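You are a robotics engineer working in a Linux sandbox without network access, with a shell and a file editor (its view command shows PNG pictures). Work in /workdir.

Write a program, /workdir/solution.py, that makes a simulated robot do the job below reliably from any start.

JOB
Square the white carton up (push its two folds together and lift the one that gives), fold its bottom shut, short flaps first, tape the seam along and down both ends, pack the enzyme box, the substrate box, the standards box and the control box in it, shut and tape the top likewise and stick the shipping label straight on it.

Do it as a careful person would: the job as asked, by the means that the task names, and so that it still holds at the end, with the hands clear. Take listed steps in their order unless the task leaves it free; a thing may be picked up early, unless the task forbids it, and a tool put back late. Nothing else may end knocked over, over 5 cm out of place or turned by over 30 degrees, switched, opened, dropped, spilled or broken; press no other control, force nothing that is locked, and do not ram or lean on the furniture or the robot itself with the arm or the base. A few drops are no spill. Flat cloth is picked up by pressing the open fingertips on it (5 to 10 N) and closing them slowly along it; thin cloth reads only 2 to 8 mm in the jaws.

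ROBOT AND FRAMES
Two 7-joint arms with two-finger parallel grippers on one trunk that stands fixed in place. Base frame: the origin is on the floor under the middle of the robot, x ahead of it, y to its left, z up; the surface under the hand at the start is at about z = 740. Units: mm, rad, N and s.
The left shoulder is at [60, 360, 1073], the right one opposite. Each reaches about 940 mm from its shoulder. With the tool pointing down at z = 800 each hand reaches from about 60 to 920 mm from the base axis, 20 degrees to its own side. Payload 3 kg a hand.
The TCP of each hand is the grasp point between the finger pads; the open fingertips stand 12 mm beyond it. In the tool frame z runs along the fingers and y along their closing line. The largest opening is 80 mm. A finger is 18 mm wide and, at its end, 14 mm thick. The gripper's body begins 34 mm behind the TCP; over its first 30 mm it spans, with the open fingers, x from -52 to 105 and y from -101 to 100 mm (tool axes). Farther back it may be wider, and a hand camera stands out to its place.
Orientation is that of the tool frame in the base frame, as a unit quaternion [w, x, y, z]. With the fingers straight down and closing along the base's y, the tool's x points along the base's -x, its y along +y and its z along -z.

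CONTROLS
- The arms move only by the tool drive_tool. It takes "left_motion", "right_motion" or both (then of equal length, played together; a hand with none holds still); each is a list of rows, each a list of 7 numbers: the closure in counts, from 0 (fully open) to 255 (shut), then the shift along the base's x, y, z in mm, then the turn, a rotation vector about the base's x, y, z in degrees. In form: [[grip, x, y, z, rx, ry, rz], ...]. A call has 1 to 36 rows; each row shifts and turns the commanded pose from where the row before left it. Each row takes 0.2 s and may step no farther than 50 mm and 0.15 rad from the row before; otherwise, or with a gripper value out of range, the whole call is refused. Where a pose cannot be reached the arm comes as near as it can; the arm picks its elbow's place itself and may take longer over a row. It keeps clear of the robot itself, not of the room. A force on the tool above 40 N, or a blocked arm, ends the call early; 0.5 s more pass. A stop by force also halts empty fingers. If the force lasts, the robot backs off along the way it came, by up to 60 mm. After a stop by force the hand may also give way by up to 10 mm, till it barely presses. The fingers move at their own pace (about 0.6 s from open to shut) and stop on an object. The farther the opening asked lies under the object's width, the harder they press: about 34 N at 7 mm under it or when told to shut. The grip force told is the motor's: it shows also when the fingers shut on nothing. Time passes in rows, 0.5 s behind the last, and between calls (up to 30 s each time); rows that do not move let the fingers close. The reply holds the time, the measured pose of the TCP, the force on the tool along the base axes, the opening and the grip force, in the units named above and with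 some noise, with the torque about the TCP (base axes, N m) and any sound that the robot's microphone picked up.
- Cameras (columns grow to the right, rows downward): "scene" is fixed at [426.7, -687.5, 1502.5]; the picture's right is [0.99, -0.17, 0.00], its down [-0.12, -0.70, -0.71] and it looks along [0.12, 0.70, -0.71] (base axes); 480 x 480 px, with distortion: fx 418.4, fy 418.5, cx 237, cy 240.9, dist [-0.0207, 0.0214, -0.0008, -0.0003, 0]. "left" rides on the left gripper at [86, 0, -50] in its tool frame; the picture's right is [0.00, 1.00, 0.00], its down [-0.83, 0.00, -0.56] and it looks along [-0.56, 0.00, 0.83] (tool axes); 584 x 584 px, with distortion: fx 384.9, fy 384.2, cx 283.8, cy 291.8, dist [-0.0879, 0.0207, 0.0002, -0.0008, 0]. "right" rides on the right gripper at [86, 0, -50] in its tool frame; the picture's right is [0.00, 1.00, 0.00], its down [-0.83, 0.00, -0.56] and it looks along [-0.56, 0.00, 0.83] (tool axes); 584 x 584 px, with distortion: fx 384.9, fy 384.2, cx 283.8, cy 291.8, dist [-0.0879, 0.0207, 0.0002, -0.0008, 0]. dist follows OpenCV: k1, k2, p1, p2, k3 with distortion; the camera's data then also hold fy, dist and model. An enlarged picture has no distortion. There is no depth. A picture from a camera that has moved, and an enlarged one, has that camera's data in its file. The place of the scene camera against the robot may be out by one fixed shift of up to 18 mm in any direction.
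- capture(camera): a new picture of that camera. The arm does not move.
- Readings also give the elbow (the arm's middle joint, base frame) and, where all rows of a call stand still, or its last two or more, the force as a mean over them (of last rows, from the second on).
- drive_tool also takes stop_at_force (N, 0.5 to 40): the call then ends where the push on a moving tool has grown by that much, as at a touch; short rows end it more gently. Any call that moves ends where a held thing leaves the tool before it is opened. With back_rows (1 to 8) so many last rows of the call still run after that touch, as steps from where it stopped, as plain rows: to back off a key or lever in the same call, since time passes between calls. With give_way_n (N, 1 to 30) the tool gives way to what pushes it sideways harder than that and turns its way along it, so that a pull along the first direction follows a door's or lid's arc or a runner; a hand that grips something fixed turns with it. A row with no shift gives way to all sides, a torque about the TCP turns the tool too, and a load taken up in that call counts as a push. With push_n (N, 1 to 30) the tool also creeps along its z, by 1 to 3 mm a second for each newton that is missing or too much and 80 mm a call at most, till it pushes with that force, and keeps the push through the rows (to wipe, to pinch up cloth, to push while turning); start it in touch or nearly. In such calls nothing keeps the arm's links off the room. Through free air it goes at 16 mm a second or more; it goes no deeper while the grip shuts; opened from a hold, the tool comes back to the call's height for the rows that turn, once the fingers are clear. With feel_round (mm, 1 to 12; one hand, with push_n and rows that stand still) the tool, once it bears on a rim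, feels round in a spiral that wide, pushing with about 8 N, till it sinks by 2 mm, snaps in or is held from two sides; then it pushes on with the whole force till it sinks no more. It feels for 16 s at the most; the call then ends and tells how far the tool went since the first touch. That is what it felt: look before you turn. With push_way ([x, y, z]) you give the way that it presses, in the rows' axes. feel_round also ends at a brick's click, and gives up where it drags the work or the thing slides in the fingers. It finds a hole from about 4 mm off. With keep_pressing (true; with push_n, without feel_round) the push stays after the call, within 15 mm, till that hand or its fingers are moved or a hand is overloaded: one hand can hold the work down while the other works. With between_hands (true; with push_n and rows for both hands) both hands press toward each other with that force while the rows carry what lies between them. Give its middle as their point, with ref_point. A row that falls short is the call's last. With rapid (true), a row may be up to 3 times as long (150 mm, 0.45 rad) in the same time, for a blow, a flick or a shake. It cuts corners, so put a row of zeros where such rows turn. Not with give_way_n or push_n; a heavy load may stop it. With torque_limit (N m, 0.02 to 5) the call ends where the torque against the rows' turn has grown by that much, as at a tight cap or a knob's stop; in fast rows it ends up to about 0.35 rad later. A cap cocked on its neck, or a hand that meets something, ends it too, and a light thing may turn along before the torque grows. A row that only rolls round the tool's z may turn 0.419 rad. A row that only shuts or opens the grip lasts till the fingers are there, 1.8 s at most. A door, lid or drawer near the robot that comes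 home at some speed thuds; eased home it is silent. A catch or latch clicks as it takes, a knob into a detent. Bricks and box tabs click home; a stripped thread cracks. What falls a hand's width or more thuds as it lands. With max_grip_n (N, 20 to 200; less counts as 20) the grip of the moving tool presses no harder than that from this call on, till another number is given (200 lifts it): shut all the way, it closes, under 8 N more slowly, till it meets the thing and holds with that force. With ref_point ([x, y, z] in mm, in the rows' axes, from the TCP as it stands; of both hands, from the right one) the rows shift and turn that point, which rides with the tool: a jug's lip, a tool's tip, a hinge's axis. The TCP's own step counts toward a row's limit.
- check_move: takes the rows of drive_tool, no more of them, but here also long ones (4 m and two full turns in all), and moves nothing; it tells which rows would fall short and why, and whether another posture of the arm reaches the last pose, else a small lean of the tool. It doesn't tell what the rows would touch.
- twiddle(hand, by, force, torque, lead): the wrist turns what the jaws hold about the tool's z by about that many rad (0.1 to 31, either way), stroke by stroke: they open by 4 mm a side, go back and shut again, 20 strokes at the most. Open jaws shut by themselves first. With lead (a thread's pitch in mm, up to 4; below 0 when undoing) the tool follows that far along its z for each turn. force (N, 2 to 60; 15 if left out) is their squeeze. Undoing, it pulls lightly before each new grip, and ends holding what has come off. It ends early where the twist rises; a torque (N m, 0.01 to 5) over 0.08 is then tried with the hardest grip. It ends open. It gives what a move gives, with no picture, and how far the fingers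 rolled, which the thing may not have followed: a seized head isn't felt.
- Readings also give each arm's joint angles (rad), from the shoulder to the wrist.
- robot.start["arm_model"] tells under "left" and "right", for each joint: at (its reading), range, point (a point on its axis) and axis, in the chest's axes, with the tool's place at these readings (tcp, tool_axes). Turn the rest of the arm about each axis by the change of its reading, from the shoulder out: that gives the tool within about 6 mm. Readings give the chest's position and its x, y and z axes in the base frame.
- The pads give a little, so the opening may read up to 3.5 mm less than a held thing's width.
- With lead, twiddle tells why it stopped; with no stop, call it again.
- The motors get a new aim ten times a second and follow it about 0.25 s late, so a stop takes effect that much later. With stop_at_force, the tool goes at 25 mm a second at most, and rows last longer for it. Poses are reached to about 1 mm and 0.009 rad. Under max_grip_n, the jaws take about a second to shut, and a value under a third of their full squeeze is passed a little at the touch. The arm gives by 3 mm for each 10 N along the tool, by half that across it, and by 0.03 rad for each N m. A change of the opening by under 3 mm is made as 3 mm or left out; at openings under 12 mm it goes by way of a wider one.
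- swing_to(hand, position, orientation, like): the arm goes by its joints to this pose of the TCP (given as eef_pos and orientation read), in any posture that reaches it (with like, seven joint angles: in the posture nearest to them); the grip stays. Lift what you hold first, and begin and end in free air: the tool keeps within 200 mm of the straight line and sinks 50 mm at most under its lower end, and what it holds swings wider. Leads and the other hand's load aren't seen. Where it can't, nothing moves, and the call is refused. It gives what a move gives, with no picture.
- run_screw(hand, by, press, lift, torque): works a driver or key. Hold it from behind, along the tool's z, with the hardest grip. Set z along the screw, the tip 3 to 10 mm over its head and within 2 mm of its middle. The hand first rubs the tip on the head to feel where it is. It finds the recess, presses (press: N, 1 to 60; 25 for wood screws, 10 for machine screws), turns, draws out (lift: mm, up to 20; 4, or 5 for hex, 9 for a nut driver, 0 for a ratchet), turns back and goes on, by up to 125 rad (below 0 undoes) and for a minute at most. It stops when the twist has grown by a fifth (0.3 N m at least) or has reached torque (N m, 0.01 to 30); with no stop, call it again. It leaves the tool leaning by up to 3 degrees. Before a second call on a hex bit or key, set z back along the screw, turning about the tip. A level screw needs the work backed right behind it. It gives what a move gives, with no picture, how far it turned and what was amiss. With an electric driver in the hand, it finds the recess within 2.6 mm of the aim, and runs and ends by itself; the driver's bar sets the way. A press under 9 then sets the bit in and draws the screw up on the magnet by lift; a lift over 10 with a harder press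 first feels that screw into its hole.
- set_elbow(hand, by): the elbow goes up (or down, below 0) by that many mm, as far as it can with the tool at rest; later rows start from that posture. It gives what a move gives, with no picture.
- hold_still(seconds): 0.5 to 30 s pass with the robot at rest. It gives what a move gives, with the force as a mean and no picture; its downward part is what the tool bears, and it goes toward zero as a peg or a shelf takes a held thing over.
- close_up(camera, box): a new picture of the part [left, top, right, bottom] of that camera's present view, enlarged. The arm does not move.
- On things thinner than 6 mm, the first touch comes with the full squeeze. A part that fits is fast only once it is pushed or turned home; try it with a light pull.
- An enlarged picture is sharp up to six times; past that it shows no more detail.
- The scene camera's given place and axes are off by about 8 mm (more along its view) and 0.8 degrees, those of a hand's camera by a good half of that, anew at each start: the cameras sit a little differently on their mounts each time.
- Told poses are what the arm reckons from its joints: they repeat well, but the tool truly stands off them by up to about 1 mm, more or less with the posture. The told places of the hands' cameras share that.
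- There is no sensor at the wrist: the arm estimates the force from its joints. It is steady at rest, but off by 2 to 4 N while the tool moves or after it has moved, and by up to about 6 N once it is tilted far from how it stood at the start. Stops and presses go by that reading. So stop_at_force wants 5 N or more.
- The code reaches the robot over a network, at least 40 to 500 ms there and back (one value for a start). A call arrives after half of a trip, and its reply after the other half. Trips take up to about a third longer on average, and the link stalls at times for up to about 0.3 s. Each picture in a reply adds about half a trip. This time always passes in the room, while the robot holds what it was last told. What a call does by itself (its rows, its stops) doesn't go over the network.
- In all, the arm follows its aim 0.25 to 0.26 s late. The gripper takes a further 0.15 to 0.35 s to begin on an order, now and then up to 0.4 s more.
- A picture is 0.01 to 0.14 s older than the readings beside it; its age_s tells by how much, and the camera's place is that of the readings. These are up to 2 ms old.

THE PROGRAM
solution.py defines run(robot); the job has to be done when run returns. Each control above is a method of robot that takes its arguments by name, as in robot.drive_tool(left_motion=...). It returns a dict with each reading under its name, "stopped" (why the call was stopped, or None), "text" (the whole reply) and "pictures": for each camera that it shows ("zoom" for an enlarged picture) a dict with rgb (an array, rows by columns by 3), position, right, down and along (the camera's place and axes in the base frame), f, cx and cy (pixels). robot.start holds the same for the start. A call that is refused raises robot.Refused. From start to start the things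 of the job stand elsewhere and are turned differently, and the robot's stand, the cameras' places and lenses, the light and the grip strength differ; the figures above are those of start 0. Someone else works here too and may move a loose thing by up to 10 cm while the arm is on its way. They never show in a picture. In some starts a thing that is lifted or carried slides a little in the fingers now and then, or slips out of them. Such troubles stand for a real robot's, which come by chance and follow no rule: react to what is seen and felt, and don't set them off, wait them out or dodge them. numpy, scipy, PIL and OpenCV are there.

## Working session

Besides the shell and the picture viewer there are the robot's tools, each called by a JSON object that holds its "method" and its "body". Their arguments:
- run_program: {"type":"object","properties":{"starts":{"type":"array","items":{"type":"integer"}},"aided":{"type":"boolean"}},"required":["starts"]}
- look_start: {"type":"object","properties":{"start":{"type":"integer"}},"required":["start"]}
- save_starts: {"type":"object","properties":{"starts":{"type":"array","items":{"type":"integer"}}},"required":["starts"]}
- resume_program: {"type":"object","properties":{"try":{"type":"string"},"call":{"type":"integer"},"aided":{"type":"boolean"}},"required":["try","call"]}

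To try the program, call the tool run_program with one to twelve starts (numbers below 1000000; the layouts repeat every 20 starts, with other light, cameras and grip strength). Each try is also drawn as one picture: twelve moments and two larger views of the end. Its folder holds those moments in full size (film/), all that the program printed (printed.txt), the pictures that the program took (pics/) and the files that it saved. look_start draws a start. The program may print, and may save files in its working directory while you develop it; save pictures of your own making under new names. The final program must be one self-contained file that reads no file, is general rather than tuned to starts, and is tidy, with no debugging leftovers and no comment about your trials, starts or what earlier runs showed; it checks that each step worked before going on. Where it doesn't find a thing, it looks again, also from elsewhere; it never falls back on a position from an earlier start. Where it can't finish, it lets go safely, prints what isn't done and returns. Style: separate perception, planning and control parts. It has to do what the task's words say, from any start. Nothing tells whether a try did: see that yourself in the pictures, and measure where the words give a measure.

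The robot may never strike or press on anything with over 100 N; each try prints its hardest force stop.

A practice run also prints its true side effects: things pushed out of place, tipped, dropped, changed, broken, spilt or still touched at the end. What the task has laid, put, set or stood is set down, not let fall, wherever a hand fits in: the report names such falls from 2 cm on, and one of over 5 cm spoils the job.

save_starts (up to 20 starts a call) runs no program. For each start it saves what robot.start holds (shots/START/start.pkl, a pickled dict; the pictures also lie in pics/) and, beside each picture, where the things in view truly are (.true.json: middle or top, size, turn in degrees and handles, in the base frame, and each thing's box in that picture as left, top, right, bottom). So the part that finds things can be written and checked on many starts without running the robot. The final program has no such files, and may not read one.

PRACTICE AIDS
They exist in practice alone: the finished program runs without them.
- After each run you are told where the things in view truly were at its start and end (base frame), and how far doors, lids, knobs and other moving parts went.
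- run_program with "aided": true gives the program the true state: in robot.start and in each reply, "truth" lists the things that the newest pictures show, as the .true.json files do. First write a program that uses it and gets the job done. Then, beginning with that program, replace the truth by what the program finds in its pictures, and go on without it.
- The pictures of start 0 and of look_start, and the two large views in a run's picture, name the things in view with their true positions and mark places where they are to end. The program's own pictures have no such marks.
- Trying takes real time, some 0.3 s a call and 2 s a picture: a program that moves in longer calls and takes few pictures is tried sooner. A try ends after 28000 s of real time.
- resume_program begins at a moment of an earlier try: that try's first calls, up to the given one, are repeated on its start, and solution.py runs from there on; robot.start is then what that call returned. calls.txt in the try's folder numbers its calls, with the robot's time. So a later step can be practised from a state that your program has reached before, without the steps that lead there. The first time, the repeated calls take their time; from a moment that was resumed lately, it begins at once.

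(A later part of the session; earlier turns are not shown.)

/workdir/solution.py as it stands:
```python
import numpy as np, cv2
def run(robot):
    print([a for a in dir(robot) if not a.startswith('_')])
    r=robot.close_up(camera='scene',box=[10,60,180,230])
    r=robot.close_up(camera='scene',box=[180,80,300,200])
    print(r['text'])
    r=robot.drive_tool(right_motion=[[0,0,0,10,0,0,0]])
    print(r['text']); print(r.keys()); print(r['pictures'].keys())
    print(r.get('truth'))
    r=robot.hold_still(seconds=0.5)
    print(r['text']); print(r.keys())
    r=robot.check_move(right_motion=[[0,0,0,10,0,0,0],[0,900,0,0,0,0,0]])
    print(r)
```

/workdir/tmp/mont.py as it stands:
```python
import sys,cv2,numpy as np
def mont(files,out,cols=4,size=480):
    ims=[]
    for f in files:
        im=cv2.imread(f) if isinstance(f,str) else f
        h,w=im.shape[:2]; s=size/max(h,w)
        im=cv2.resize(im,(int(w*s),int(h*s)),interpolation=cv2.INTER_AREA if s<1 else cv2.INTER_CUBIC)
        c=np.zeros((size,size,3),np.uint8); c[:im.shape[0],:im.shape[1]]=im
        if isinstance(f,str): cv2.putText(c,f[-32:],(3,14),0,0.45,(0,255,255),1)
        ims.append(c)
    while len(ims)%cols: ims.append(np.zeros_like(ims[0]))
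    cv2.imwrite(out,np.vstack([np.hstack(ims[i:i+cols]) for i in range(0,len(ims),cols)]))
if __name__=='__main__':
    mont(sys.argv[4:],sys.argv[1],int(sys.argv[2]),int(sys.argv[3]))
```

{"method": "run_program", "body": {"starts": [9], "aided": true}}

```text
start 9: the program ran to its end; ended at 2 s after 5 calls; force stops 0; side effects: none; picture: runs/003_start9/film.png
truly, at the start (base frame, mm): white carton middle [646.0, 157.0, 742.0], turned -67.0 degrees; enzyme box middle [451.0, 365.0, 758.0], turned -97.0 degrees; white carton inside top [605.0, 140.0, 828.0], turned -67.0 degrees; substrate box middle [609.0, 388.0, 759.0], turned -102.0 degrees; standards box middle [735.0, 458.0, 757.0], turned 29.0 degrees; control box middle [833.0, 395.0, 756.0], turned 38.0 degrees; shipping label middle [749.0, -435.0, 815.0], turned -99.0 degrees; blue tape gun middle [655.0, -243.0, 769.0], turned 6.0 degrees; white carton back bottom flap middle [626.0, -36.0, 752.0], turned to 0.0 degrees (shut 90.0, open 0.0); white carton back wall middle [712.0, 1.0, 752.0], turned to 178.0 degrees (shut 90.0, open 0.0); white carton left bottom flap middle [550.0, 155.0, 749.0], turned to 0.0 degrees (shut 90.0, open 0.0); white carton back top flap middle [799.0, 37.0, 752.0], turned to 0.0 degrees (shut 90.0, open 0.0); white carton left wall middle [633.0, 190.0, 749.0], turned to 2.0 degrees (shut 90.0, open 0.0); white carton front bottom flap middle [560.0, 121.0, 742.0], turned to 0.0 degrees (shut 90.0, open 0.0); white carton left top flap middle [716.0, 225.0, 749.0], turned to 0.0 degrees (shut 90.0, open 0.0); leaflet middle [1004.0, -15.0, 873.0], turned -91.0 degrees
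truly, at the end (base frame, mm): white carton middle [646.0, 157.0, 742.0], turned -67.0 degrees; enzyme box middle [451.0, 365.0, 758.0], turned -97.0 degrees; white carton inside top [605.0, 140.0, 828.0], turned -67.0 degrees; substrate box middle [609.0, 388.0, 759.0], turned -102.0 degrees; standards box middle [735.0, 458.0, 757.0], turned 29.0 degrees; control box middle [833.0, 395.0, 756.0], turned 38.0 degrees; shipping label middle [749.0, -435.0, 815.0], turned -99.0 degrees; blue tape gun middle [655.0, -243.0, 769.0], turned 6.0 degrees; white carton back bottom flap middle [626.0, -36.0, 752.0], turned to 0.0 degrees (shut 90.0, open 0.0); white carton back wall middle [712.0, 1.0, 752.0], turned to 178.0 degrees (shut 90.0, open 0.0); white carton left bottom flap middle [550.0, 155.0, 749.0], turned to 0.0 degrees (shut 90.0, open 0.0); white carton back top flap middle [799.0, 37.0, 752.0], turned to 0.0 degrees (shut 90.0, open 0.0); white carton left wall middle [633.0, 190.0, 749.0], turned to 2.0 degrees (shut 90.0, open 0.0); white carton front bottom flap middle [560.0, 121.0, 742.0], turned to 0.0 degrees (shut 90.0, open 0.0); white carton left top flap middle [716.0, 225.0, 749.0], turned to 0.0 degrees (shut 90.0, open 0.0); leaflet middle [1004.0, -15.0, 873.0], turned -91.0 degrees
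truly, parts that move: white carton back bottom flap turns from 90 (shut) to 0 (open) degrees: 0 at the start, 0 to 0 on the way, 0 at the end; white carton back wall turns from 90 (shut) to 0 (open) degrees: 178 at the start, 178 to 178 on the way, 178 at the end; white carton left bottom flap turns from 90 (shut) to 0 (open) degrees: 0 at the start, 0 to 0 on the way, 0 at the end; white carton back top flap turns from 90 (shut) to 0 (open) degrees: 0 at the start, 0 to 0 on the way, 0 at the end; white carton left wall turns from 90 (shut) to 0 (open) degrees: 2 at the start, 2 to 2 on the way, 2 at the end; white carton front bottom flap turns from 90 (shut) to 0 (open) degrees: 0 at the start, 0 to 0 on the way, 0 at the end; white carton left top flap turns from 90 (shut) to 0 (open) degrees: 0 at the start, 0 to 0 on the way, 0 at the end
on inside', 'top': [605.0, 140.0, 828.0], 'size': [228.0, 158.0], 'yaw': -67.0}, {'name': 'substrate box', 'centre': [609.0, 388.0, 759.0], 'size': [80.0, 50.0, 38.0], 'yaw': -102.0, 'tilt': 0, 'foot_top_z': [740.0, 778.0]}, {'name': 'standards box', 'centre': [735.0, 458.0, 757.0], 'size': [75.0, 42.0, 34.0], 'yaw': 29.0, 'tilt': 0, 'foot_top_z': [740.0, 774.0]}, {'name': 'control box', 'centre': [833.0, 395.0, 756.0], 'size': [60.0, 40.0, 32.0], 'yaw': 38.0, 'tilt': 0, 'foot_top_z': [740.0, 772.0]}, {'name': 'shipping label', 'centre': [749.0, -435.0, 815.0], 'size': [76.0, 114.0, 0.0], 'yaw': -99.0, 'tilt': 0, 'foot_top_z': [814.0, 816.0]}, {'name': 'blue tape gun', 'centre': [655.0, -243.0, 769.0], 'size': [307.0, 125.0, 58.0], 'yaw': 6.0, 'tilt': 0, 'foot_top_z': [740.0, 798.0], 'handles': [[564.0, -269.0, 769.0]]}, {'name': 'white carton back bottom flap', 'centre': [626.0, -36.0, 752.0], 'handles': [[609.0, -85.0, 752.0]],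 'moves': 'turns', 'axis': [0.39, -0.92, 0.0], 'pivot': [665.0, -19.0, 752.0], 'now': 0.0, 'shut_open': [90.0, 0.0]}, {'name': 'white carton back wall', 'centre': [712.0, 1.0, 752.0], 'moves': 'turns', 'axis': [-0.92, -0.39, 0.0], 'pivot': [759.0, -110.0, 750.0], 'now': 178.0, 'shut_open': [90.0, 0.0]}, {'name': 'white carton left bottom flap', 'centre': [550.0, 155.0, 749.0], 'handles': [[528.0, 116.0, 750.0]], 'moves': 'turns', 'axis': [0.39, -0.92, 0.03], 'pivot': [590.0, 172.0, 749.0], 'now': 0.0, 'shut_open': [90.0, 0.0]}, {'name': 'white carton back top flap', 'centre': [799.0, 37.0, 752.0], 'handles': [[831.0, 51.0, 752.0]], 'moves': 'turns', 'axis': [-0.39, 0.92, 0.0], 'pivot': [759.0, 20.0, 752.0], 'now': 0.0, 'shut_open': [90.0, 0.0]}, {'name': 'white carton left wall', 'centre': [633.0, 190.0, 749.0], 'moves': 'turns', 'axis': [-0.92, -0.39, 0.0], 'pivot': [666.0, 111.0, 750.0], 'now': 2.0, 'shut_open': [90.0, 0.0]}, {'name': 'white carton front bottom flap', 'centre': [560.0, 121.0, 742.0], 'handles': [[513.0, 143.0, 742.0]], 'moves': 'turns', 'axis': [-0.39, 0.92, 0.0], 'pivot': [600.0, 138.0, 742.0], 'now': 0.0, 'shut_open': [90.0, 0.0]}, {'name': 'white carton left top flap', 'centre': [716.0, 225.0, 749.0], 'handles': [[748.0, 238.0, 749.0]], 'moves': 'turns', 'axis': [-0.39, 0.92, -0.03], 'pivot': [676.0, 208.0, 749.0], 'now': 0.0, 'shut_open': [90.0, 0.0]}, {'name': 'leaflet', 'centre': [1004.0, -15.0, 873.0], 'size': [420.0, 193.0, 265.0], 'yaw': -91.0, 'tilt': 0, 'foot_top_z': [740.0, 1005.0]}], 'pictures': {}}
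```

```bash
cd /workdir/runs/003_start9; ls -R . | head -50; cat calls.txt; cut -c1-700 printed.txt | head -80; cat pics/001*.json | cut -c1-400; python3 /workdir/tmp/mont.py /workdir/tmp/m1.jpg 2 800 pics/00[12]*.png
```

```text
.:
calls.txt
film
film.png
pics
printed.txt
solution.py

./film:
00_0s.png
01_0s.png
02_0s.png
03_0s.png
04_0s.png
05_0s.png
06_2s.png
07_2s.png
08_2s.png
09_2s.png
10_2s.png
11_2s.png

./pics:
000_left.json
000_left.png
000_right.json
000_right.png
000_scene.json
000_scene.png
001_zoom.json
001_zoom.png
002_zoom.json
002_zoom.png
1 0.1 s close_up
2 0.2 s close_up
3 1.0 s drive_tool
4 2.0 s hold_still
5 2.1 s check_move
['Refused', 'start']
4.00 times; it has an f, cx and cy of its own
time: 1.0
left_eef_pos: [448.6, 342.2, 1019.4]
left_orientation: [0.0, 0.0, 1.0, 0.0]
left_ft_force: [0.3, 0.2, 0.8]
left_torque: [-0.04, 0.02, 0.01]
left_grip_width: 80.0
left_gripper_force: 0.1
left_joint angles: [0.038, -0.421, 0.007, 2.648, 0.003, 0.916, 0.044]
left_elbow: [6.0, 361.8, 1395.0]
right_eef_pos: [673.5, -127.6, 1045.0]
right_orientation: [0.0, 0.0, 1.0, 0.0]
right_ft_force: [-0.1, -0.2, -1.6]
right_torque: [0.1, 0.14, -0.1]
right_grip_width: 80.0
right_gripper_force: 0.1
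right_joint angles: [0.293, 0.349, 0.08, 1.665, -0.03, 1.127, 0.38]
right_elbow: [235.9, -299.9, 1341.9]
right joints allow a turn about the tool's z of: [1.745, -4.189]
chest position: [0.2, 0.1, 1073.0]
chest axes: [[1.0, 0.0, -0.0001], [0.0, 1.0, 0.0], [0.0001, 0.0, 1.0]]
dict_keys(['stopped', 'text', 'time', 'left_eef_pos', 'left_orientation', 'left_ft_force', 'left_torque', 'left_grip_width', 'left_gripper_force', 'left_joint angles', 'left_elbow', 'right_eef_pos', 'right_orientation', 'right_ft_force', 'right_torque', 'right_grip_width', 'right_gripper_force', 'right_joint angles', 'right_elbow', "right joints allow a turn about the tool's z of", 'chest position', 'chest axes', 'truth', 'pictures'])
dict_keys([])
[{'name': 'white carton', 'centre': [646.0, 157.0, 742.0], 'size': [240.0, 101.0, 4.0], 'yaw': -67.0, 'tilt': 0, 'foot_top_z': [740.0, 743.0]}, {'name': 'enzyme box', 'centre': [451.0, 365.0, 758.0], 'size': [70.0, 45.0, 36.0], 'yaw': -97.0, 'tilt': 0, 'foot_top_z': [740.0, 776.0]}, {'name': 'white carton inside', 'top': [605.0, 140.0, 828.0], 'size': [228.0, 158.0], 'yaw': -67.0}, {'name': 'substrate box', 'centre': [609.0, 388.0, 759.0], 'size': [80.0, 50.0, 38.0], 'yaw': -102.0, 'tilt': 0, 'foot_top_z': [740.0, 778.0]}, {'name': 'standards box', 'centre': [735.0, 458.0, 757.0], 'size': [75.0, 42.0, 34.0], 'yaw': 29.0, 'tilt': 0, 'foot_top_z': [740.0, 774.0]}, {'name': 'control box', 'cent
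time: 2.0
left_eef_pos: [448.5, 342.2, 1019.4]
left_orientation: [0.0, 0.0, 1.0, 0.0]
left_ft_force: [0.2, 0.2, 0.8]
left_mean force: [0.19, 0.24, 0.79]
left_torque: [-0.05, 0.02, 0.0]
left_grip_width: 80.0
left_gripper_force: 0.1
left_joint angles: [0.038, -0.421, 0.007, 2.648, 0.003, 0.916, 0.044]
left_elbow: [6.0, 361.8, 1395.0]
right_eef_pos: [673.3, -127.6, 1045.1]
right_orientation: [0.0, 0.0, 1.0, 0.0]
right_ft_force: [-0.2, -0.2, -1.4]
right_mean force: [-0.22, -0.24, -1.35]
right_torque: [0.11, 0.12, -0.1]
right_grip_width: 80.0
right_gripper_force: 0.0
right_joint angles: [0.293, 0.349, 0.08, 1.665, -0.03, 1.129, 0.38]
right_elbow: [235.9, -299.9, 1341.9]
chest position: [0.1, 0.1, 1073.0]
chest axes: [[1.0, 0.0, 0.0], [0.0, 1.0, 0.0], [0.0, 0.0, 1.0]]
dict_keys(['stopped', 'text', 'time', 'left_eef_pos', 'left_orientation', 'left_ft_force', 'left_mean force', 'left_torque', 'left_grip_width', 'left_gripper_force', 'left_joint angles', 'left_elbow', 'right_eef_pos', 'right_orientation', 'right_ft_force', 'right_mean force', 'right_torque', 'right_grip_width', 'right_gripper_force', 'right_joint angles', 'right_elbow', 'chest position', 'chest axes', 'truth', 'pictures'])
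{'stopped': None, 'text': 'right hand would fall short: row 2 (row 2: the arm is stretched; short by 767.0 mm and 0.0 rad; no clear posture reaches the last pose from here)', 'right hand would fall short': 'row 2 (row 2: the arm is stretched; short by 767.0 mm and 0.0 rad; no clear posture reaches the last pose from here)', 'truth': [{'name': 'white carton', 'centre': [646.0, 157.0, 742.0], 'size': [240.0, 101.0, 4.0], 'yaw': -67.0, 'tilt': 0, 'foot_top_z': [740.0, 743.0]}, {'name': 'enzyme box', 'centre': [451.0, 365.0, 758.0], 'size': [70.0, 45.0, 36.0], 'yaw': -97.0, 'tilt': 0, 'foot_top_z': [740.0, 776.0]}, {'name': 'white carton inside', 'top': [605.0, 140.0, 828.0], 'size': [228.0, 158
{"position": [281.2, 1087.7, 1553.3], "right": [-0.9365, -0.3508, 0.0], "down": [-0.2021, 0.5395, -0.8174], "along": [0.2867, -0.7654, -0.5761], "f": 1771.7, "cx": 640.2, "cy": 510.1, "age_s": 0.046}
```

View /workdir/tmp/m1.jpg

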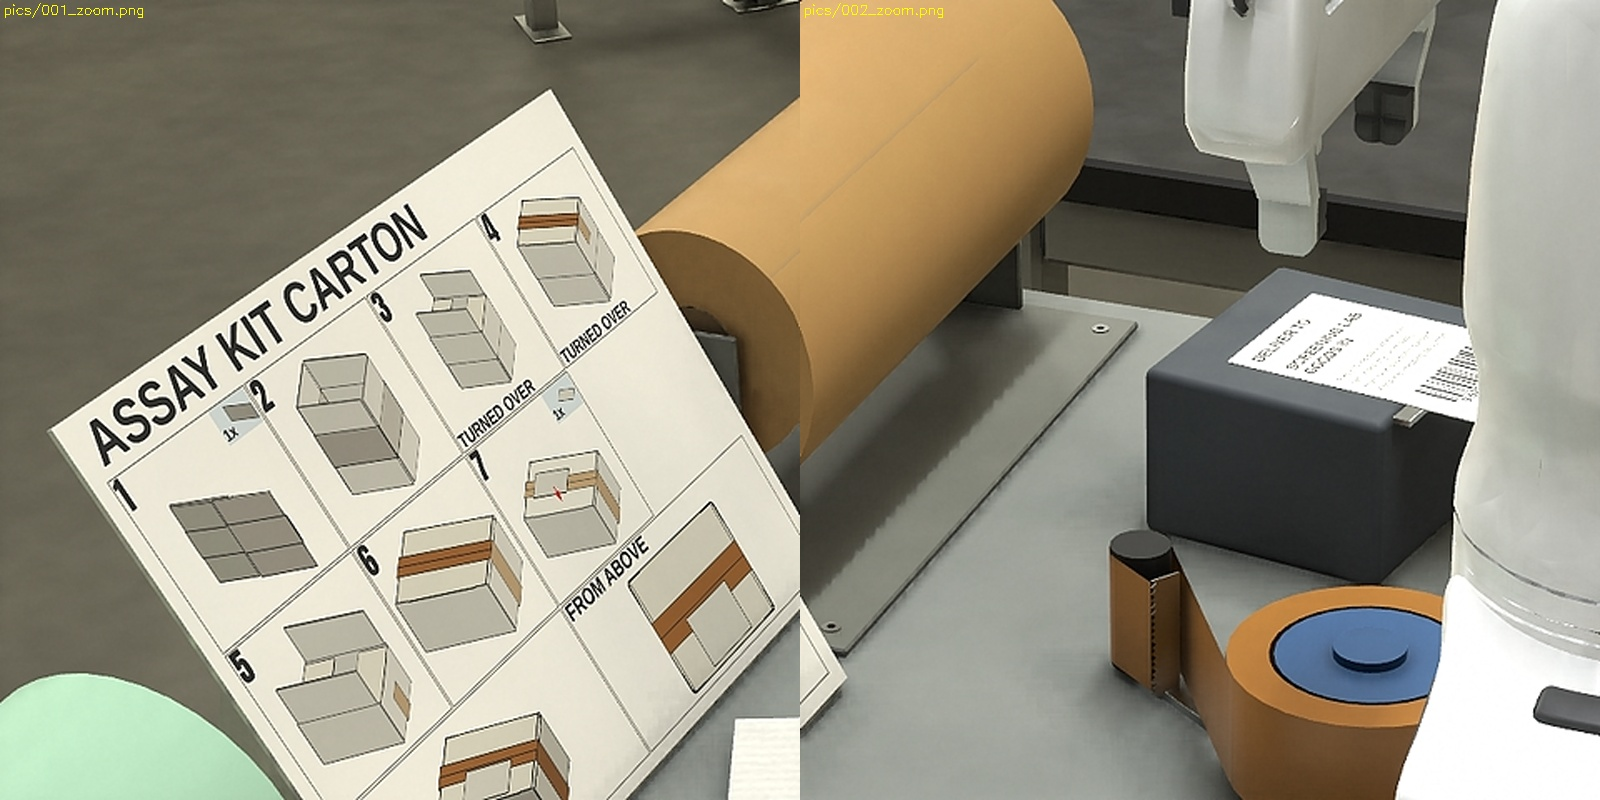

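```bash
cd /workdir; mkdir -p dev; cat > dev/lib0.py <<'E'
import numpy as np, cv2, time
from scipy.spatial.transform import Rotation as Rot
np.set_printoptions(precision=1,suppress=True,linewidth=200)
def A(*a): return np.array(a if len(a)>1 else a[0],float)
def unit(v): v=A(v); return v/np.linalg.norm(v)
X,Y,Z=np.eye(3)
def rot(axis,deg): return Rot.from_rotvec(unit(axis)*np.radians(deg)).as_matrix()
def frame(z,y):
    z=unit(z); y=unit(A(y)-z*np.dot(y,z)); return np.column_stack([np.cross(y,z),y,z])
DOWN=frame(-Z,Y)
def q2R(q): return Rot.from_quat([q[1],q[2],q[3],q[0]]).as_matrix()
def R2q(R): q=Rot.from_matrix(R).as_quat(); return [float(q[3]),float(q[0]),float(q[1]),float(q[2])]
def cnt(mm): return int(round(np.clip(255*(1-mm/80),0,255)))
CAMP=A(86,0,-50); CAMR=np.column_stack([A(0,1,0),unit((-0.827,0,-0.5625)),unit((-0.5625,0,0.827))])
def cam_pose(eye,target,right):
    a=unit(A(target)-A(eye)); r=unit(A(right)-a*np.dot(right,a)); C=np.column_stack([r,np.cross(a,r),a])
    R=C@CAMR.T; return A(eye)-R@CAMP,R
class Bot:
    def __init__(s,robot):
        s.r=robot; s.T={}; s.upd(robot.start)
        s.cmd={h:s.pose(h) for h in('left','right')}
        s.g={h:(cnt(s.last[h+'_grip_width']) if s.last[h+'_gripper_force']<5 else 255) for h in('left','right')}
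    def upd(s,r):
        if 'left_eef_pos' in r: s.last=r
        for t in r.get('truth',[]) or []: s.T[t['name']]=t
        return r
    def pose(s,h): return A(s.last[h+'_eef_pos']),q2R(s.last[h+'_orientation'])
    def F(s,h): return A(s.last[h+'_ft_force'])
    def st(s,tag=''):
        L=s.last
        print(f"{tag} t={L['time']}",L.get('stopped') or '',*[f"\n   {h[0]} p{A(L[h+'_eef_pos'])} d{A(L[h+'_eef_pos'])-s.cmd[h][0]} F{s.F(h)} T{L[h+'_torque']} w{L[h+'_grip_width']} q{np.round(L[h+'_joint angles'],2).tolist()}" for h in('left','right')])
    def path(s,left=None,right=None,step=45,ang=0.14,**kw):
        """waypoints (p,R[,grip mm]) per hand, equal length"""
        W={h:w for h,w in(('left',left),('right',right)) if w is not None}
        n=len(next(iter(W.values()))); rows={h:[] for h in W}; cur={h:s.cmd[h] for h in W}; poses={h:[] for h in W}
        for i in range(n):
            seg={}
            for h in W:
                w=W[h][i]; p=cur[h][0] if w[0] is None else A(w[0]); R=cur[h][1] if w[1] is None else w[1]
                if len(w)>2: s.g[h]=cnt(w[2])
                seg[h]=(p-cur[h][0],Rot.from_matrix(R@cur[h][1].T).as_rotvec(),cur[h]); cur[h]=(p,R)
            k=max(1,*[int(np.ceil(max(np.linalg.norm(d)/step,np.linalg.norm(v)/ang))) for d,v,_ in seg.values()])
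            for h,(d,v,c) in seg.items():
                for j in range(k):
                    rows[h].append([s.g[h],*map(float,d/k),*map(float,np.degrees(v/k))])
                    poses[h].append((c[0]+d*(j+1)/k,Rot.from_rotvec(v*(j+1)/k).as_matrix()@c[1]))
        N=len(next(iter(rows.values())))
        for i in range(0,N,36):
            r=s.upd(s.r.drive_tool(**{h+'_motion':rows[h][i:i+36] for h in W},**kw))
            for h in W: s.cmd[h]=poses[h][min(N,i+36)-1]
            if r['stopped']:
                for h in W: s.cmd[h]=s.pose(h)
                return r['stopped']
        if 'push_n' in kw or 'give_way_n' in kw:
            for h in W: s.cmd[h]=s.pose(h)
    def go(s,h,p=None,R=None,g=None,**kw):
        return s.path(**{h:[(p,R) if g is None else (p,R,g)]},**kw)
    def by(s,h,d,**kw): return s.go(h,s.cmd[h][0]+A(d),**kw)
    def swing(s,h,p,R,like=None):
        kw={} if like is None else dict(like=[float(x) for x in like])
        r=s.upd(s.r.swing_to(hand=h,position=[float(x) for x in p],orientation=R2q(R),**kw)); s.cmd[h]=s.pose(h); return r['stopped']
    def cap(s,c): return s.upd(s.r.capture(camera=c))['pictures'][c]
    def zoom(s,c,box): return s.upd(s.r.close_up(camera=c,box=[int(b) for b in box]))['pictures']['zoom']
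    def zoom_at(s,p,rad,c='scene'):
        if c=='scene':
            if not hasattr(s,'sc'): s.sc=s.r.start['pictures'].get('scene') or s.cap('scene')
            P=s.sc; o=A(P['position']); C=np.column_stack([P['right'],P['down'],P['along']]); f,cx,cy,N=P['f'],P['cx'],P['cy'],480
        else:
            q,R=s.pose(c); o=q+R@CAMP; C=R@CAMR; f,cx,cy,N=385,290,290,584
        v=C.T@(A(p)-o); u=A(cx,cy)+f*v[:2]/v[2]; r=min(f*rad/v[2],N/2-1); u=np.clip(u,r,N-r)
        return s.zoom(c,[u[0]-r,u[1]-r,u[0]+r,u[1]+r])
E
cat > dev/e1.py <<'E'
def run(robot):
    b=Bot(robot)
    g=A(b.T['blue tape gun']['centre']); l=A(b.T['shipping label']['centre'])
    print(b.go('right',*cam_pose((600,50,1080),(830,100,873),(0.2,1,0)))); b.st()
    b.cap('right'); b.zoom('right',[60,0,520,460])
    print(b.go('right',*cam_pose(g+A(0,0,330),g,(0,1,0)))); b.st()
    b.cap('right'); b.zoom_at(g+A(110,0,0),70,'right')
    print(b.go('right',*cam_pose(g+A(120,-35,250),g+A(120,-35,0),(0,1,0)))); b.st()
    b.zoom_at(g+A(120,-35,20),50,'right')
    print(b.go('right',*cam_pose(g+A(60,-200,200),g+A(60,0,0),(-1,0,0)))); b.st()
    b.cap('right'); b.zoom_at(g+A(110,-30,0),70,'right')
    print(b.go('right',*cam_pose(l+A(0,0,250),l,(0,1,0)))); b.st()
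    b.zoom_at(l,100,'right')
    print(b.go('right',*cam_pose(l+A(-250,-50,80),l,(0,1,0)))); b.st()
    b.zoom_at(l,100,'right')
    b.cap('scene')
E
cat > mk <<'E'
#!/bin/bash
cd /workdir/dev; cat "$@" > ../solution.py
E
chmod +x mk; ./mk lib0.py e1.py
```

```text
(no output)
```

{"method": "run_program", "body": {"starts": [1], "aided": true}}

```text
start 1: the program ran to its end; ended at 16 s after 16 calls; force stops 0; side effects: none; picture: runs/004_start1/film.png
truly, at the start (base frame, mm): white carton middle [468.0, 221.0, 742.0], turned -98.0 degrees; enzyme box middle [671.0, 436.0, 758.0], turned 124.0 degrees; white carton inside top [424.0, 227.0, 828.0], turned -98.0 degrees; substrate box middle [463.0, 581.0, 759.0], turned 0.0 degrees; standards box middle [654.0, 558.0, 757.0], turned 118.0 degrees; control box middle [480.0, 407.0, 756.0], turned 175.0 degrees; shipping label middle [565.0, -347.0, 815.0], turned -78.0 degrees; leaflet middle [820.0, 100.0, 873.0], turned -102.0 degrees; white carton back top flap middle [538.0, 39.0, 752.0], turned to 0.0 degrees (shut 90.0, open 0.0); white carton back wall middle [445.0, 52.0, 752.0], turned to 178.0 degrees (shut 90.0, open 0.0); blue tape gun middle [486.0, -157.0, 769.0], turned -5.0 degrees; white carton front top flap middle [561.0, 208.0, 742.0], turned to 0.0 degrees (shut 90.0, open 0.0); white carton left top flap middle [562.0, 243.0, 749.0], turned to 0.0 degrees (shut 90.0, open 0.0); white carton left bottom flap middle [383.0, 268.0, 749.0], turned to 0.0 degrees (shut 90.0, open 0.0); white carton left wall middle [473.0, 255.0, 749.0], turned to 2.0 degrees (shut 90.0, open 0.0); white carton back bottom flap middle [352.0, 65.0, 752.0], turned to 0.0 degrees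 (shut 90.0, open 0.0)
truly, at the end (base frame, mm): white carton middle [468.0, 221.0, 742.0], turned -98.0 degrees; enzyme box middle [671.0, 436.0, 758.0], turned 124.0 degrees; white carton inside top [424.0, 227.0, 828.0], turned -98.0 degrees; substrate box middle [463.0, 581.0, 759.0], turned 0.0 degrees; standards box middle [654.0, 558.0, 757.0], turned 118.0 degrees; control box middle [480.0, 407.0, 756.0], turned 175.0 degrees; shipping label middle [565.0, -347.0, 815.0], turned -78.0 degrees; label feeder middle [590.0, -341.0, 777.0], turned -78.0 degrees; blue tape gun middle [486.0, -157.0, 769.0], turned -5.0 degrees; white carton left bottom flap middle [383.0, 268.0, 749.0], turned to 0.0 degrees (shut 90.0, open 0.0); white carton left wall middle [473.0, 255.0, 749.0], turned to 2.0 degrees (shut 90.0, open 0.0); white carton front bottom flap middle [375.0, 233.0, 742.0], turned to 0.0 degrees (shut 90.0, open 0.0); white carton left top flap middle [562.0, 243.0, 749.0], turned to 0.0 degrees (shut 90.0, open 0.0); white carton front top flap middle [561.0, 208.0, 742.0], turned to 0.0 degrees (shut 90.0, open 0.0); white carton right bottom flap middle [351.0, 30.0, 745.0], turned to -0.0 degrees (shut 90.0, open 0.0)
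truly, parts that move: white carton back top flap turns from 90 (shut) to 0 (open) degrees: 0 at the start, 0 to 0 on the way, 0 at the end; white carton back wall turns from 90 (shut) to 0 (open) degrees: 178 at the start, 178 to 178 on the way, 178 at the end; white carton front top flap turns from 90 (shut) to 0 (open) degrees: 0 at the start, 0 to 0 on the way, 0 at the end; white carton left top flap turns from 90 (shut) to 0 (open) degrees: 0 at the start, 0 to 0 on the way, 0 at the end; white carton left bottom flap turns from 90 (shut) to 0 (open) degrees: 0 at the start, 0 to 0 on the way, 0 at the end; white carton left wall turns from 90 (shut) to 0 (open) degrees: 2 at the start, 2 to 2 on the way, 2 at the end; white carton back bottom flap turns from 90 (shut) to 0 (open) degrees: 0 at the start, 0 to 0 on the way, 0 at the end; white carton front bottom flap turns from 90 (shut) to 0 (open) degrees: 0 at the start, 0 to 0 on the way, 0 at the end
None
 t=1.2  
   l p[ 443.8  478.7 1065.6] d[ 0.  -0.1  0.1] F[ 0.   0.  -0.5] T[-0.1, -0.05, -0.04] w80.0 q[-0.31, -0.44, 0.01, 2.54, 0.0, 1.04, -0.31] 
   r p[ 695.2   58.1 1052. ] d[ 0.2 -0.4  0.2] F[-1.4 -2.2 -0.9] T[0.08, -0.09, 0.19] w80.0 q[0.5, 0.53, 0.09, 1.47, 0.01, 0.84, 0.56]
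None
 t=3.4  
   l p[ 443.8  478.9 1065.4] d[ 0.   0.1 -0.1] F[ 0.5 -0.8 -0.9] T[-0.12, -0.07, -0.24] w80.0 q[-0.31, -0.44, 0.01, 2.54, 0.0, 1.04, -0.31] 
   r p[ 529.8 -156.5 1009.5] d[0.8 0.5 0.2] F[ 0.5 -0.1 -0.6] T[-0.03, 0.09, -0.02] w80.0 q[0.26, 0.3, 0.08, 1.8, 0.17, 1.61, 0.3]
None
 t=4.9  
   l p[ 443.6  478.9 1065.5] d[-0.2  0.1  0. ] F[-0.2 -0.5 -1.5] T[0.02, -0.1, -0.04] w80.0 q[-0.31, -0.44, 0.01, 2.54, 0.0, 1.04, -0.31] 
   r p[ 649.6 -192.6  929.9] d[ 0.6 -0.6  0.6] F[0.4 0.4 0. ] T[-0.14, 0.14, 0.09] w80.0 q[0.21, 0.74, 0.04, 1.31, 0.11, 1.68, 0.22]
None
 t=8.2  
   l p[ 444.   478.7 1065.4] d[ 0.2 -0.1 -0.1] F[ 1.2 -0.5 -2. ] T[-0.01, 0.06, -0.07] w80.0 q[-0.31, -0.44, 0.01, 2.54, 0.0, 1.04, -0.31] 
   r p[ 546.5 -263.8  935.7] d[ 0.5 -0.6 -0.3] F[-0.4 -1.2  0. ] T[0.07, 0.11, 0.11] w80.0 q[-0.05, 0.04, 0.21, 2.41, 0.28, 0.67, -1.64]
None
 t=11.6  
   l p[ 443.6  478.9 1065.5] d[-0.2  0.1  0. ] F[-0.6 -0.4 -2.3] T[0.1, -0.22, -0.21] w80.0 q[-0.31, -0.44, 0.01, 2.54, 0.0, 1.04, -0.31] 
   r p[ 608.6 -346.5  975.1] d[ 0.6  0.5 -0.2] F[ 0.5 -0.7 -0.9] T[-0.02, 0.15, -0.05] w80.0 q[0.02, 0.48, 0.0, 1.62, 0.01, 1.64, 0.02]
None
 t=15.6  
   l p[ 443.9  478.9 1065.4] d[ 0.1  0.1 -0.1] F[ 0.4 -0.7 -1.9] T[0.26, -0.14, -0.01] w80.0 q[-0.31, -0.44, 0.01, 2.54, 0.0, 1.04, -0.31] 
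   r p[ 412.2 -380.3  908.8] d[ 0.2 -0.1 -0.3] F[-0.4 -1.2  0.5] T[0.2, 0.12, 0.27] w80.0 q[-0.11, -0.27, 0.18, 2.88, 2.26, 0.2, -2.3]
```

```bash
cd /workdir/runs/004_start1; ls pics/*.png; python3 -c "
import cv2,glob
for f in sorted(glob.glob('pics/*zoom.png')): print(f,cv2.imread(f).shape)"; python3 /workdir/tmp/mont.py /workdir/tmp/m1.jpg 3 640 pics/00[2-9]*.png pics/010*.png
```

```text
pics/000_left.png
pics/000_right.png
pics/000_scene.png
pics/002_right.png
pics/003_zoom.png
pics/005_right.png
pics/006_zoom.png
pics/008_zoom.png
pics/011_right.png
pics/012_zoom.png
pics/015_zoom.png
pics/017_zoom.png
pics/018_scene.png
pics/003_zoom.png (584, 584, 3)
pics/006_zoom.png (584, 584, 3)
pics/008_zoom.png (584, 584, 3)
pics/012_zoom.png (584, 584, 3)
pics/015_zoom.png (584, 584, 3)
pics/017_zoom.png (584, 584, 3)[ WARN:0@0.058] global loadsave.cpp:275 findDecoder imread_('pics/010*.png'): can't open/read file: check file path/integrity
Traceback (most recent call last):
  File "/workdir/tmp/mont.py", line 14, in <module>
    mont(sys.argv[4:],sys.argv[1],int(sys.argv[2]),int(sys.argv[3]))
    ~~~~^^^^^^^^^^^^^^^^^^^^^^^^^^^^^^^^^^^^^^^^^^^^^^^^^^^^^^^^^^^^
  File "/workdir/tmp/mont.py", line 6, in mont
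    h,w=im.shape[:2]; s=size/max(h,w)
        ^^^^^^^^
AttributeError: 'NoneType' object has no attribute 'shape'
```

View /workdir/tmp/m1.jpg

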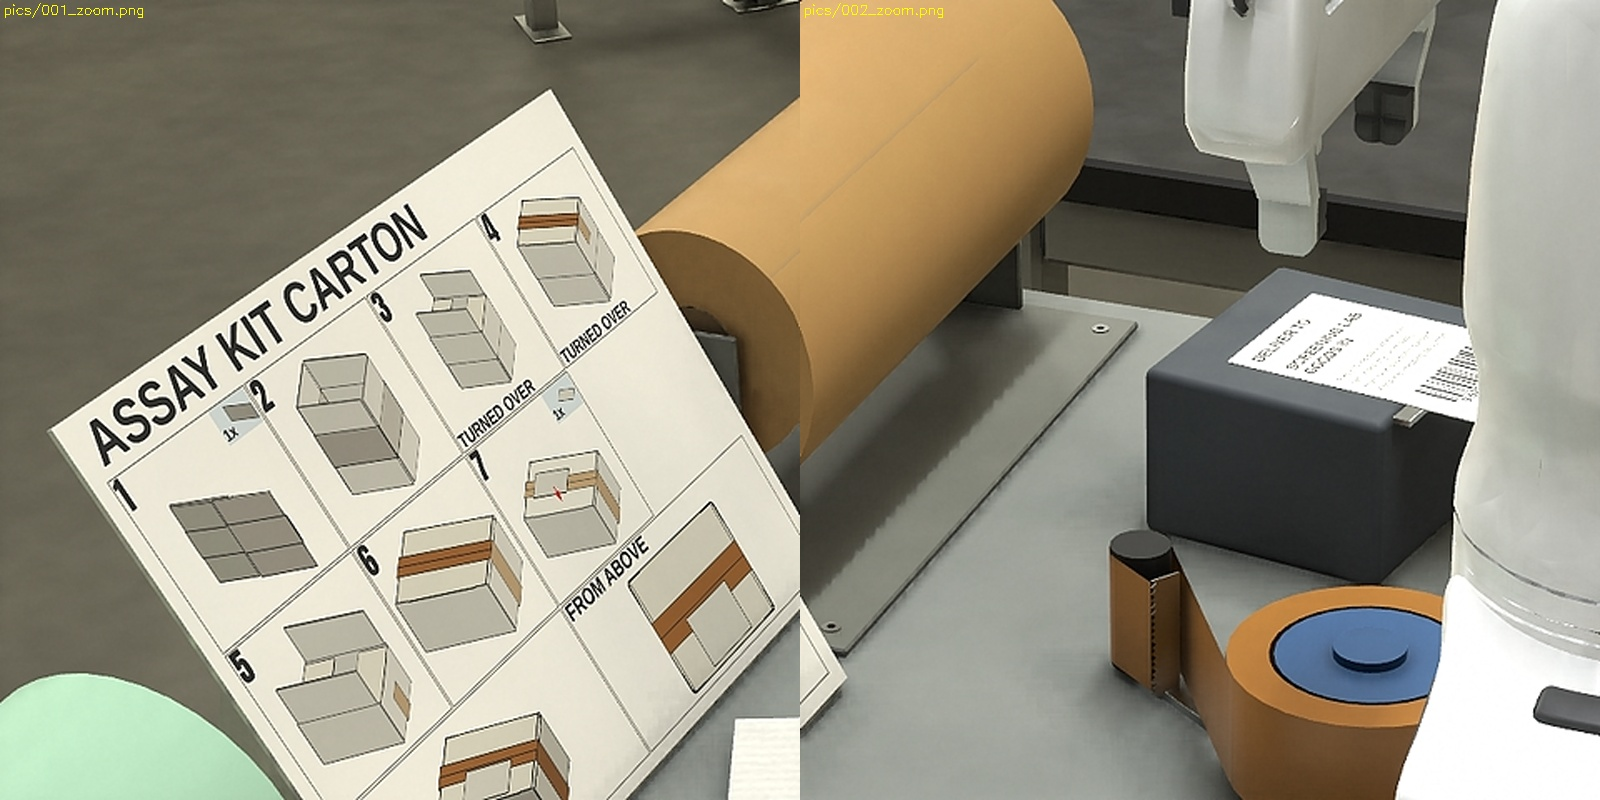

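```bash
cd /workdir/runs/004_start1; python3 /workdir/tmp/mont.py /workdir/tmp/m1.jpg 3 584 pics/00[3-9]*.png pics/01*.png
```

```text
(no output)
```

View /workdir/tmp/m1.jpg

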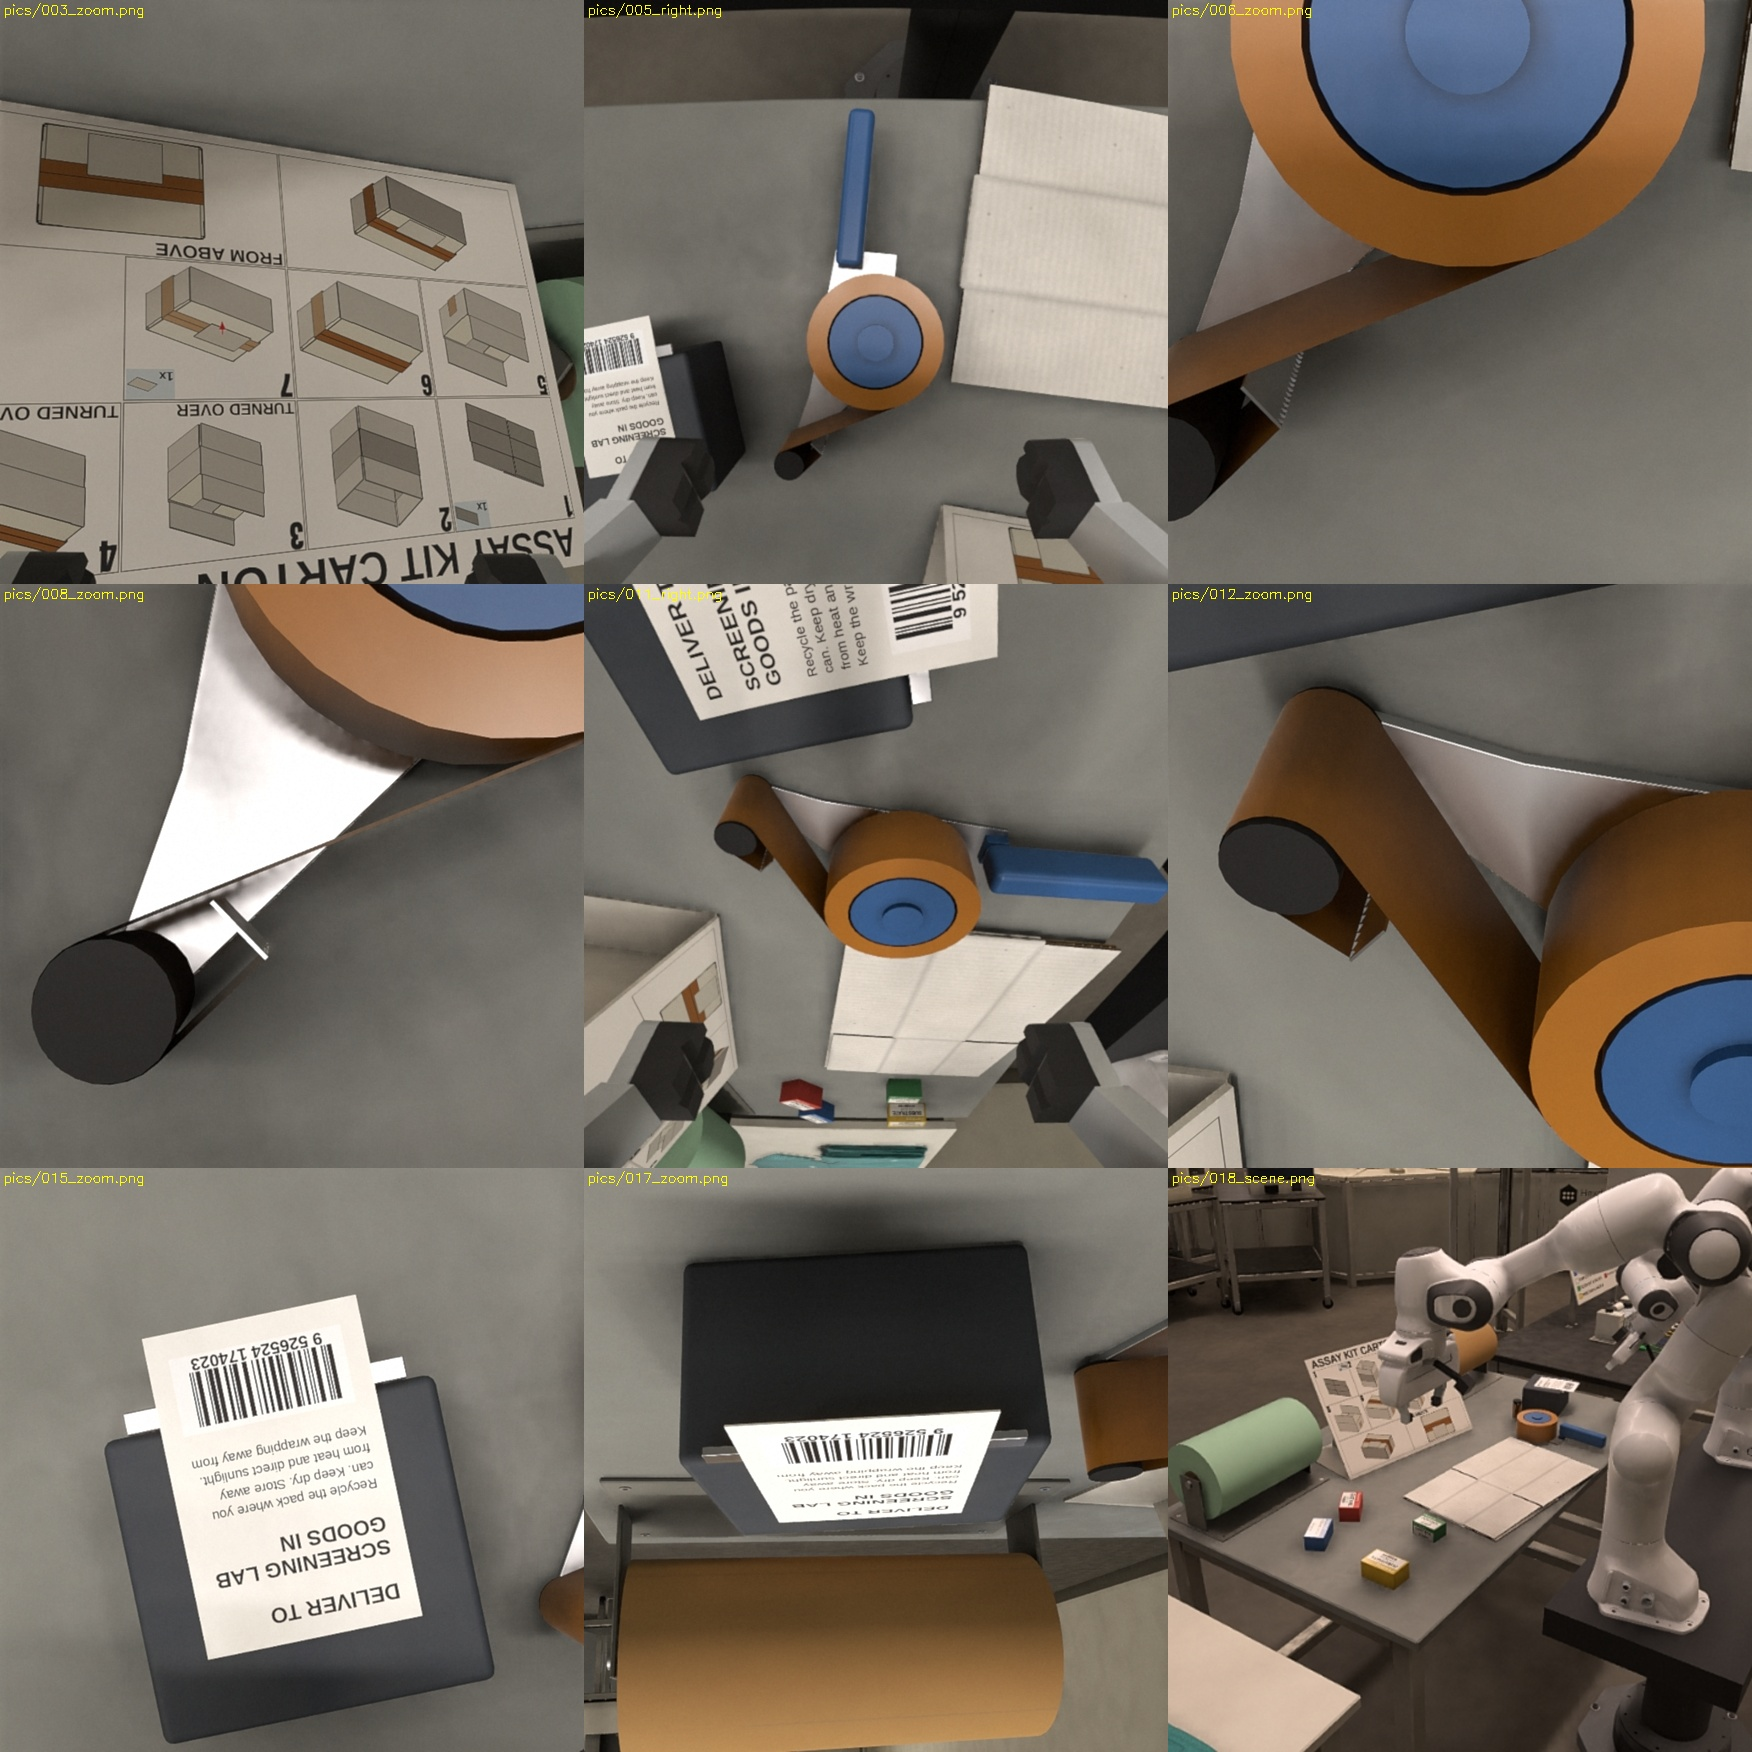

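```bash
cd /workdir; cat > dev/e2.py <<'E'
def run(robot):
    b=Bot(robot)
    p=A(520,150,950)
    b.go('left',p,DOWN)
    b.go('right',*cam_pose(p+A(0,-450,70),p+A(0,0,70),(-1,0,0))); b.st()
    b.zoom_at(p+A(0,0,110),160,'right'); b.zoom_at(p+A(0,0,20),50,'right')
    b.go('left',p,rot(Z,90)@DOWN); b.st()
    b.zoom_at(p+A(0,0,110),160,'right'); b.zoom_at(p+A(0,0,20),75,'right')
    b.go('left',g=0); b.st()
    b.zoom_at(p+A(0,0,20),50,'right')
    b.go('left',p,rot(Z,-90)@DOWN if 0 else DOWN); b.go('left',p,rot(Z,-90)@DOWN,g=40); b.st()
    b.zoom_at(p+A(0,0,110),160,'right')
E
./mk lib0.py e2.py
```

```text
(no output)
```

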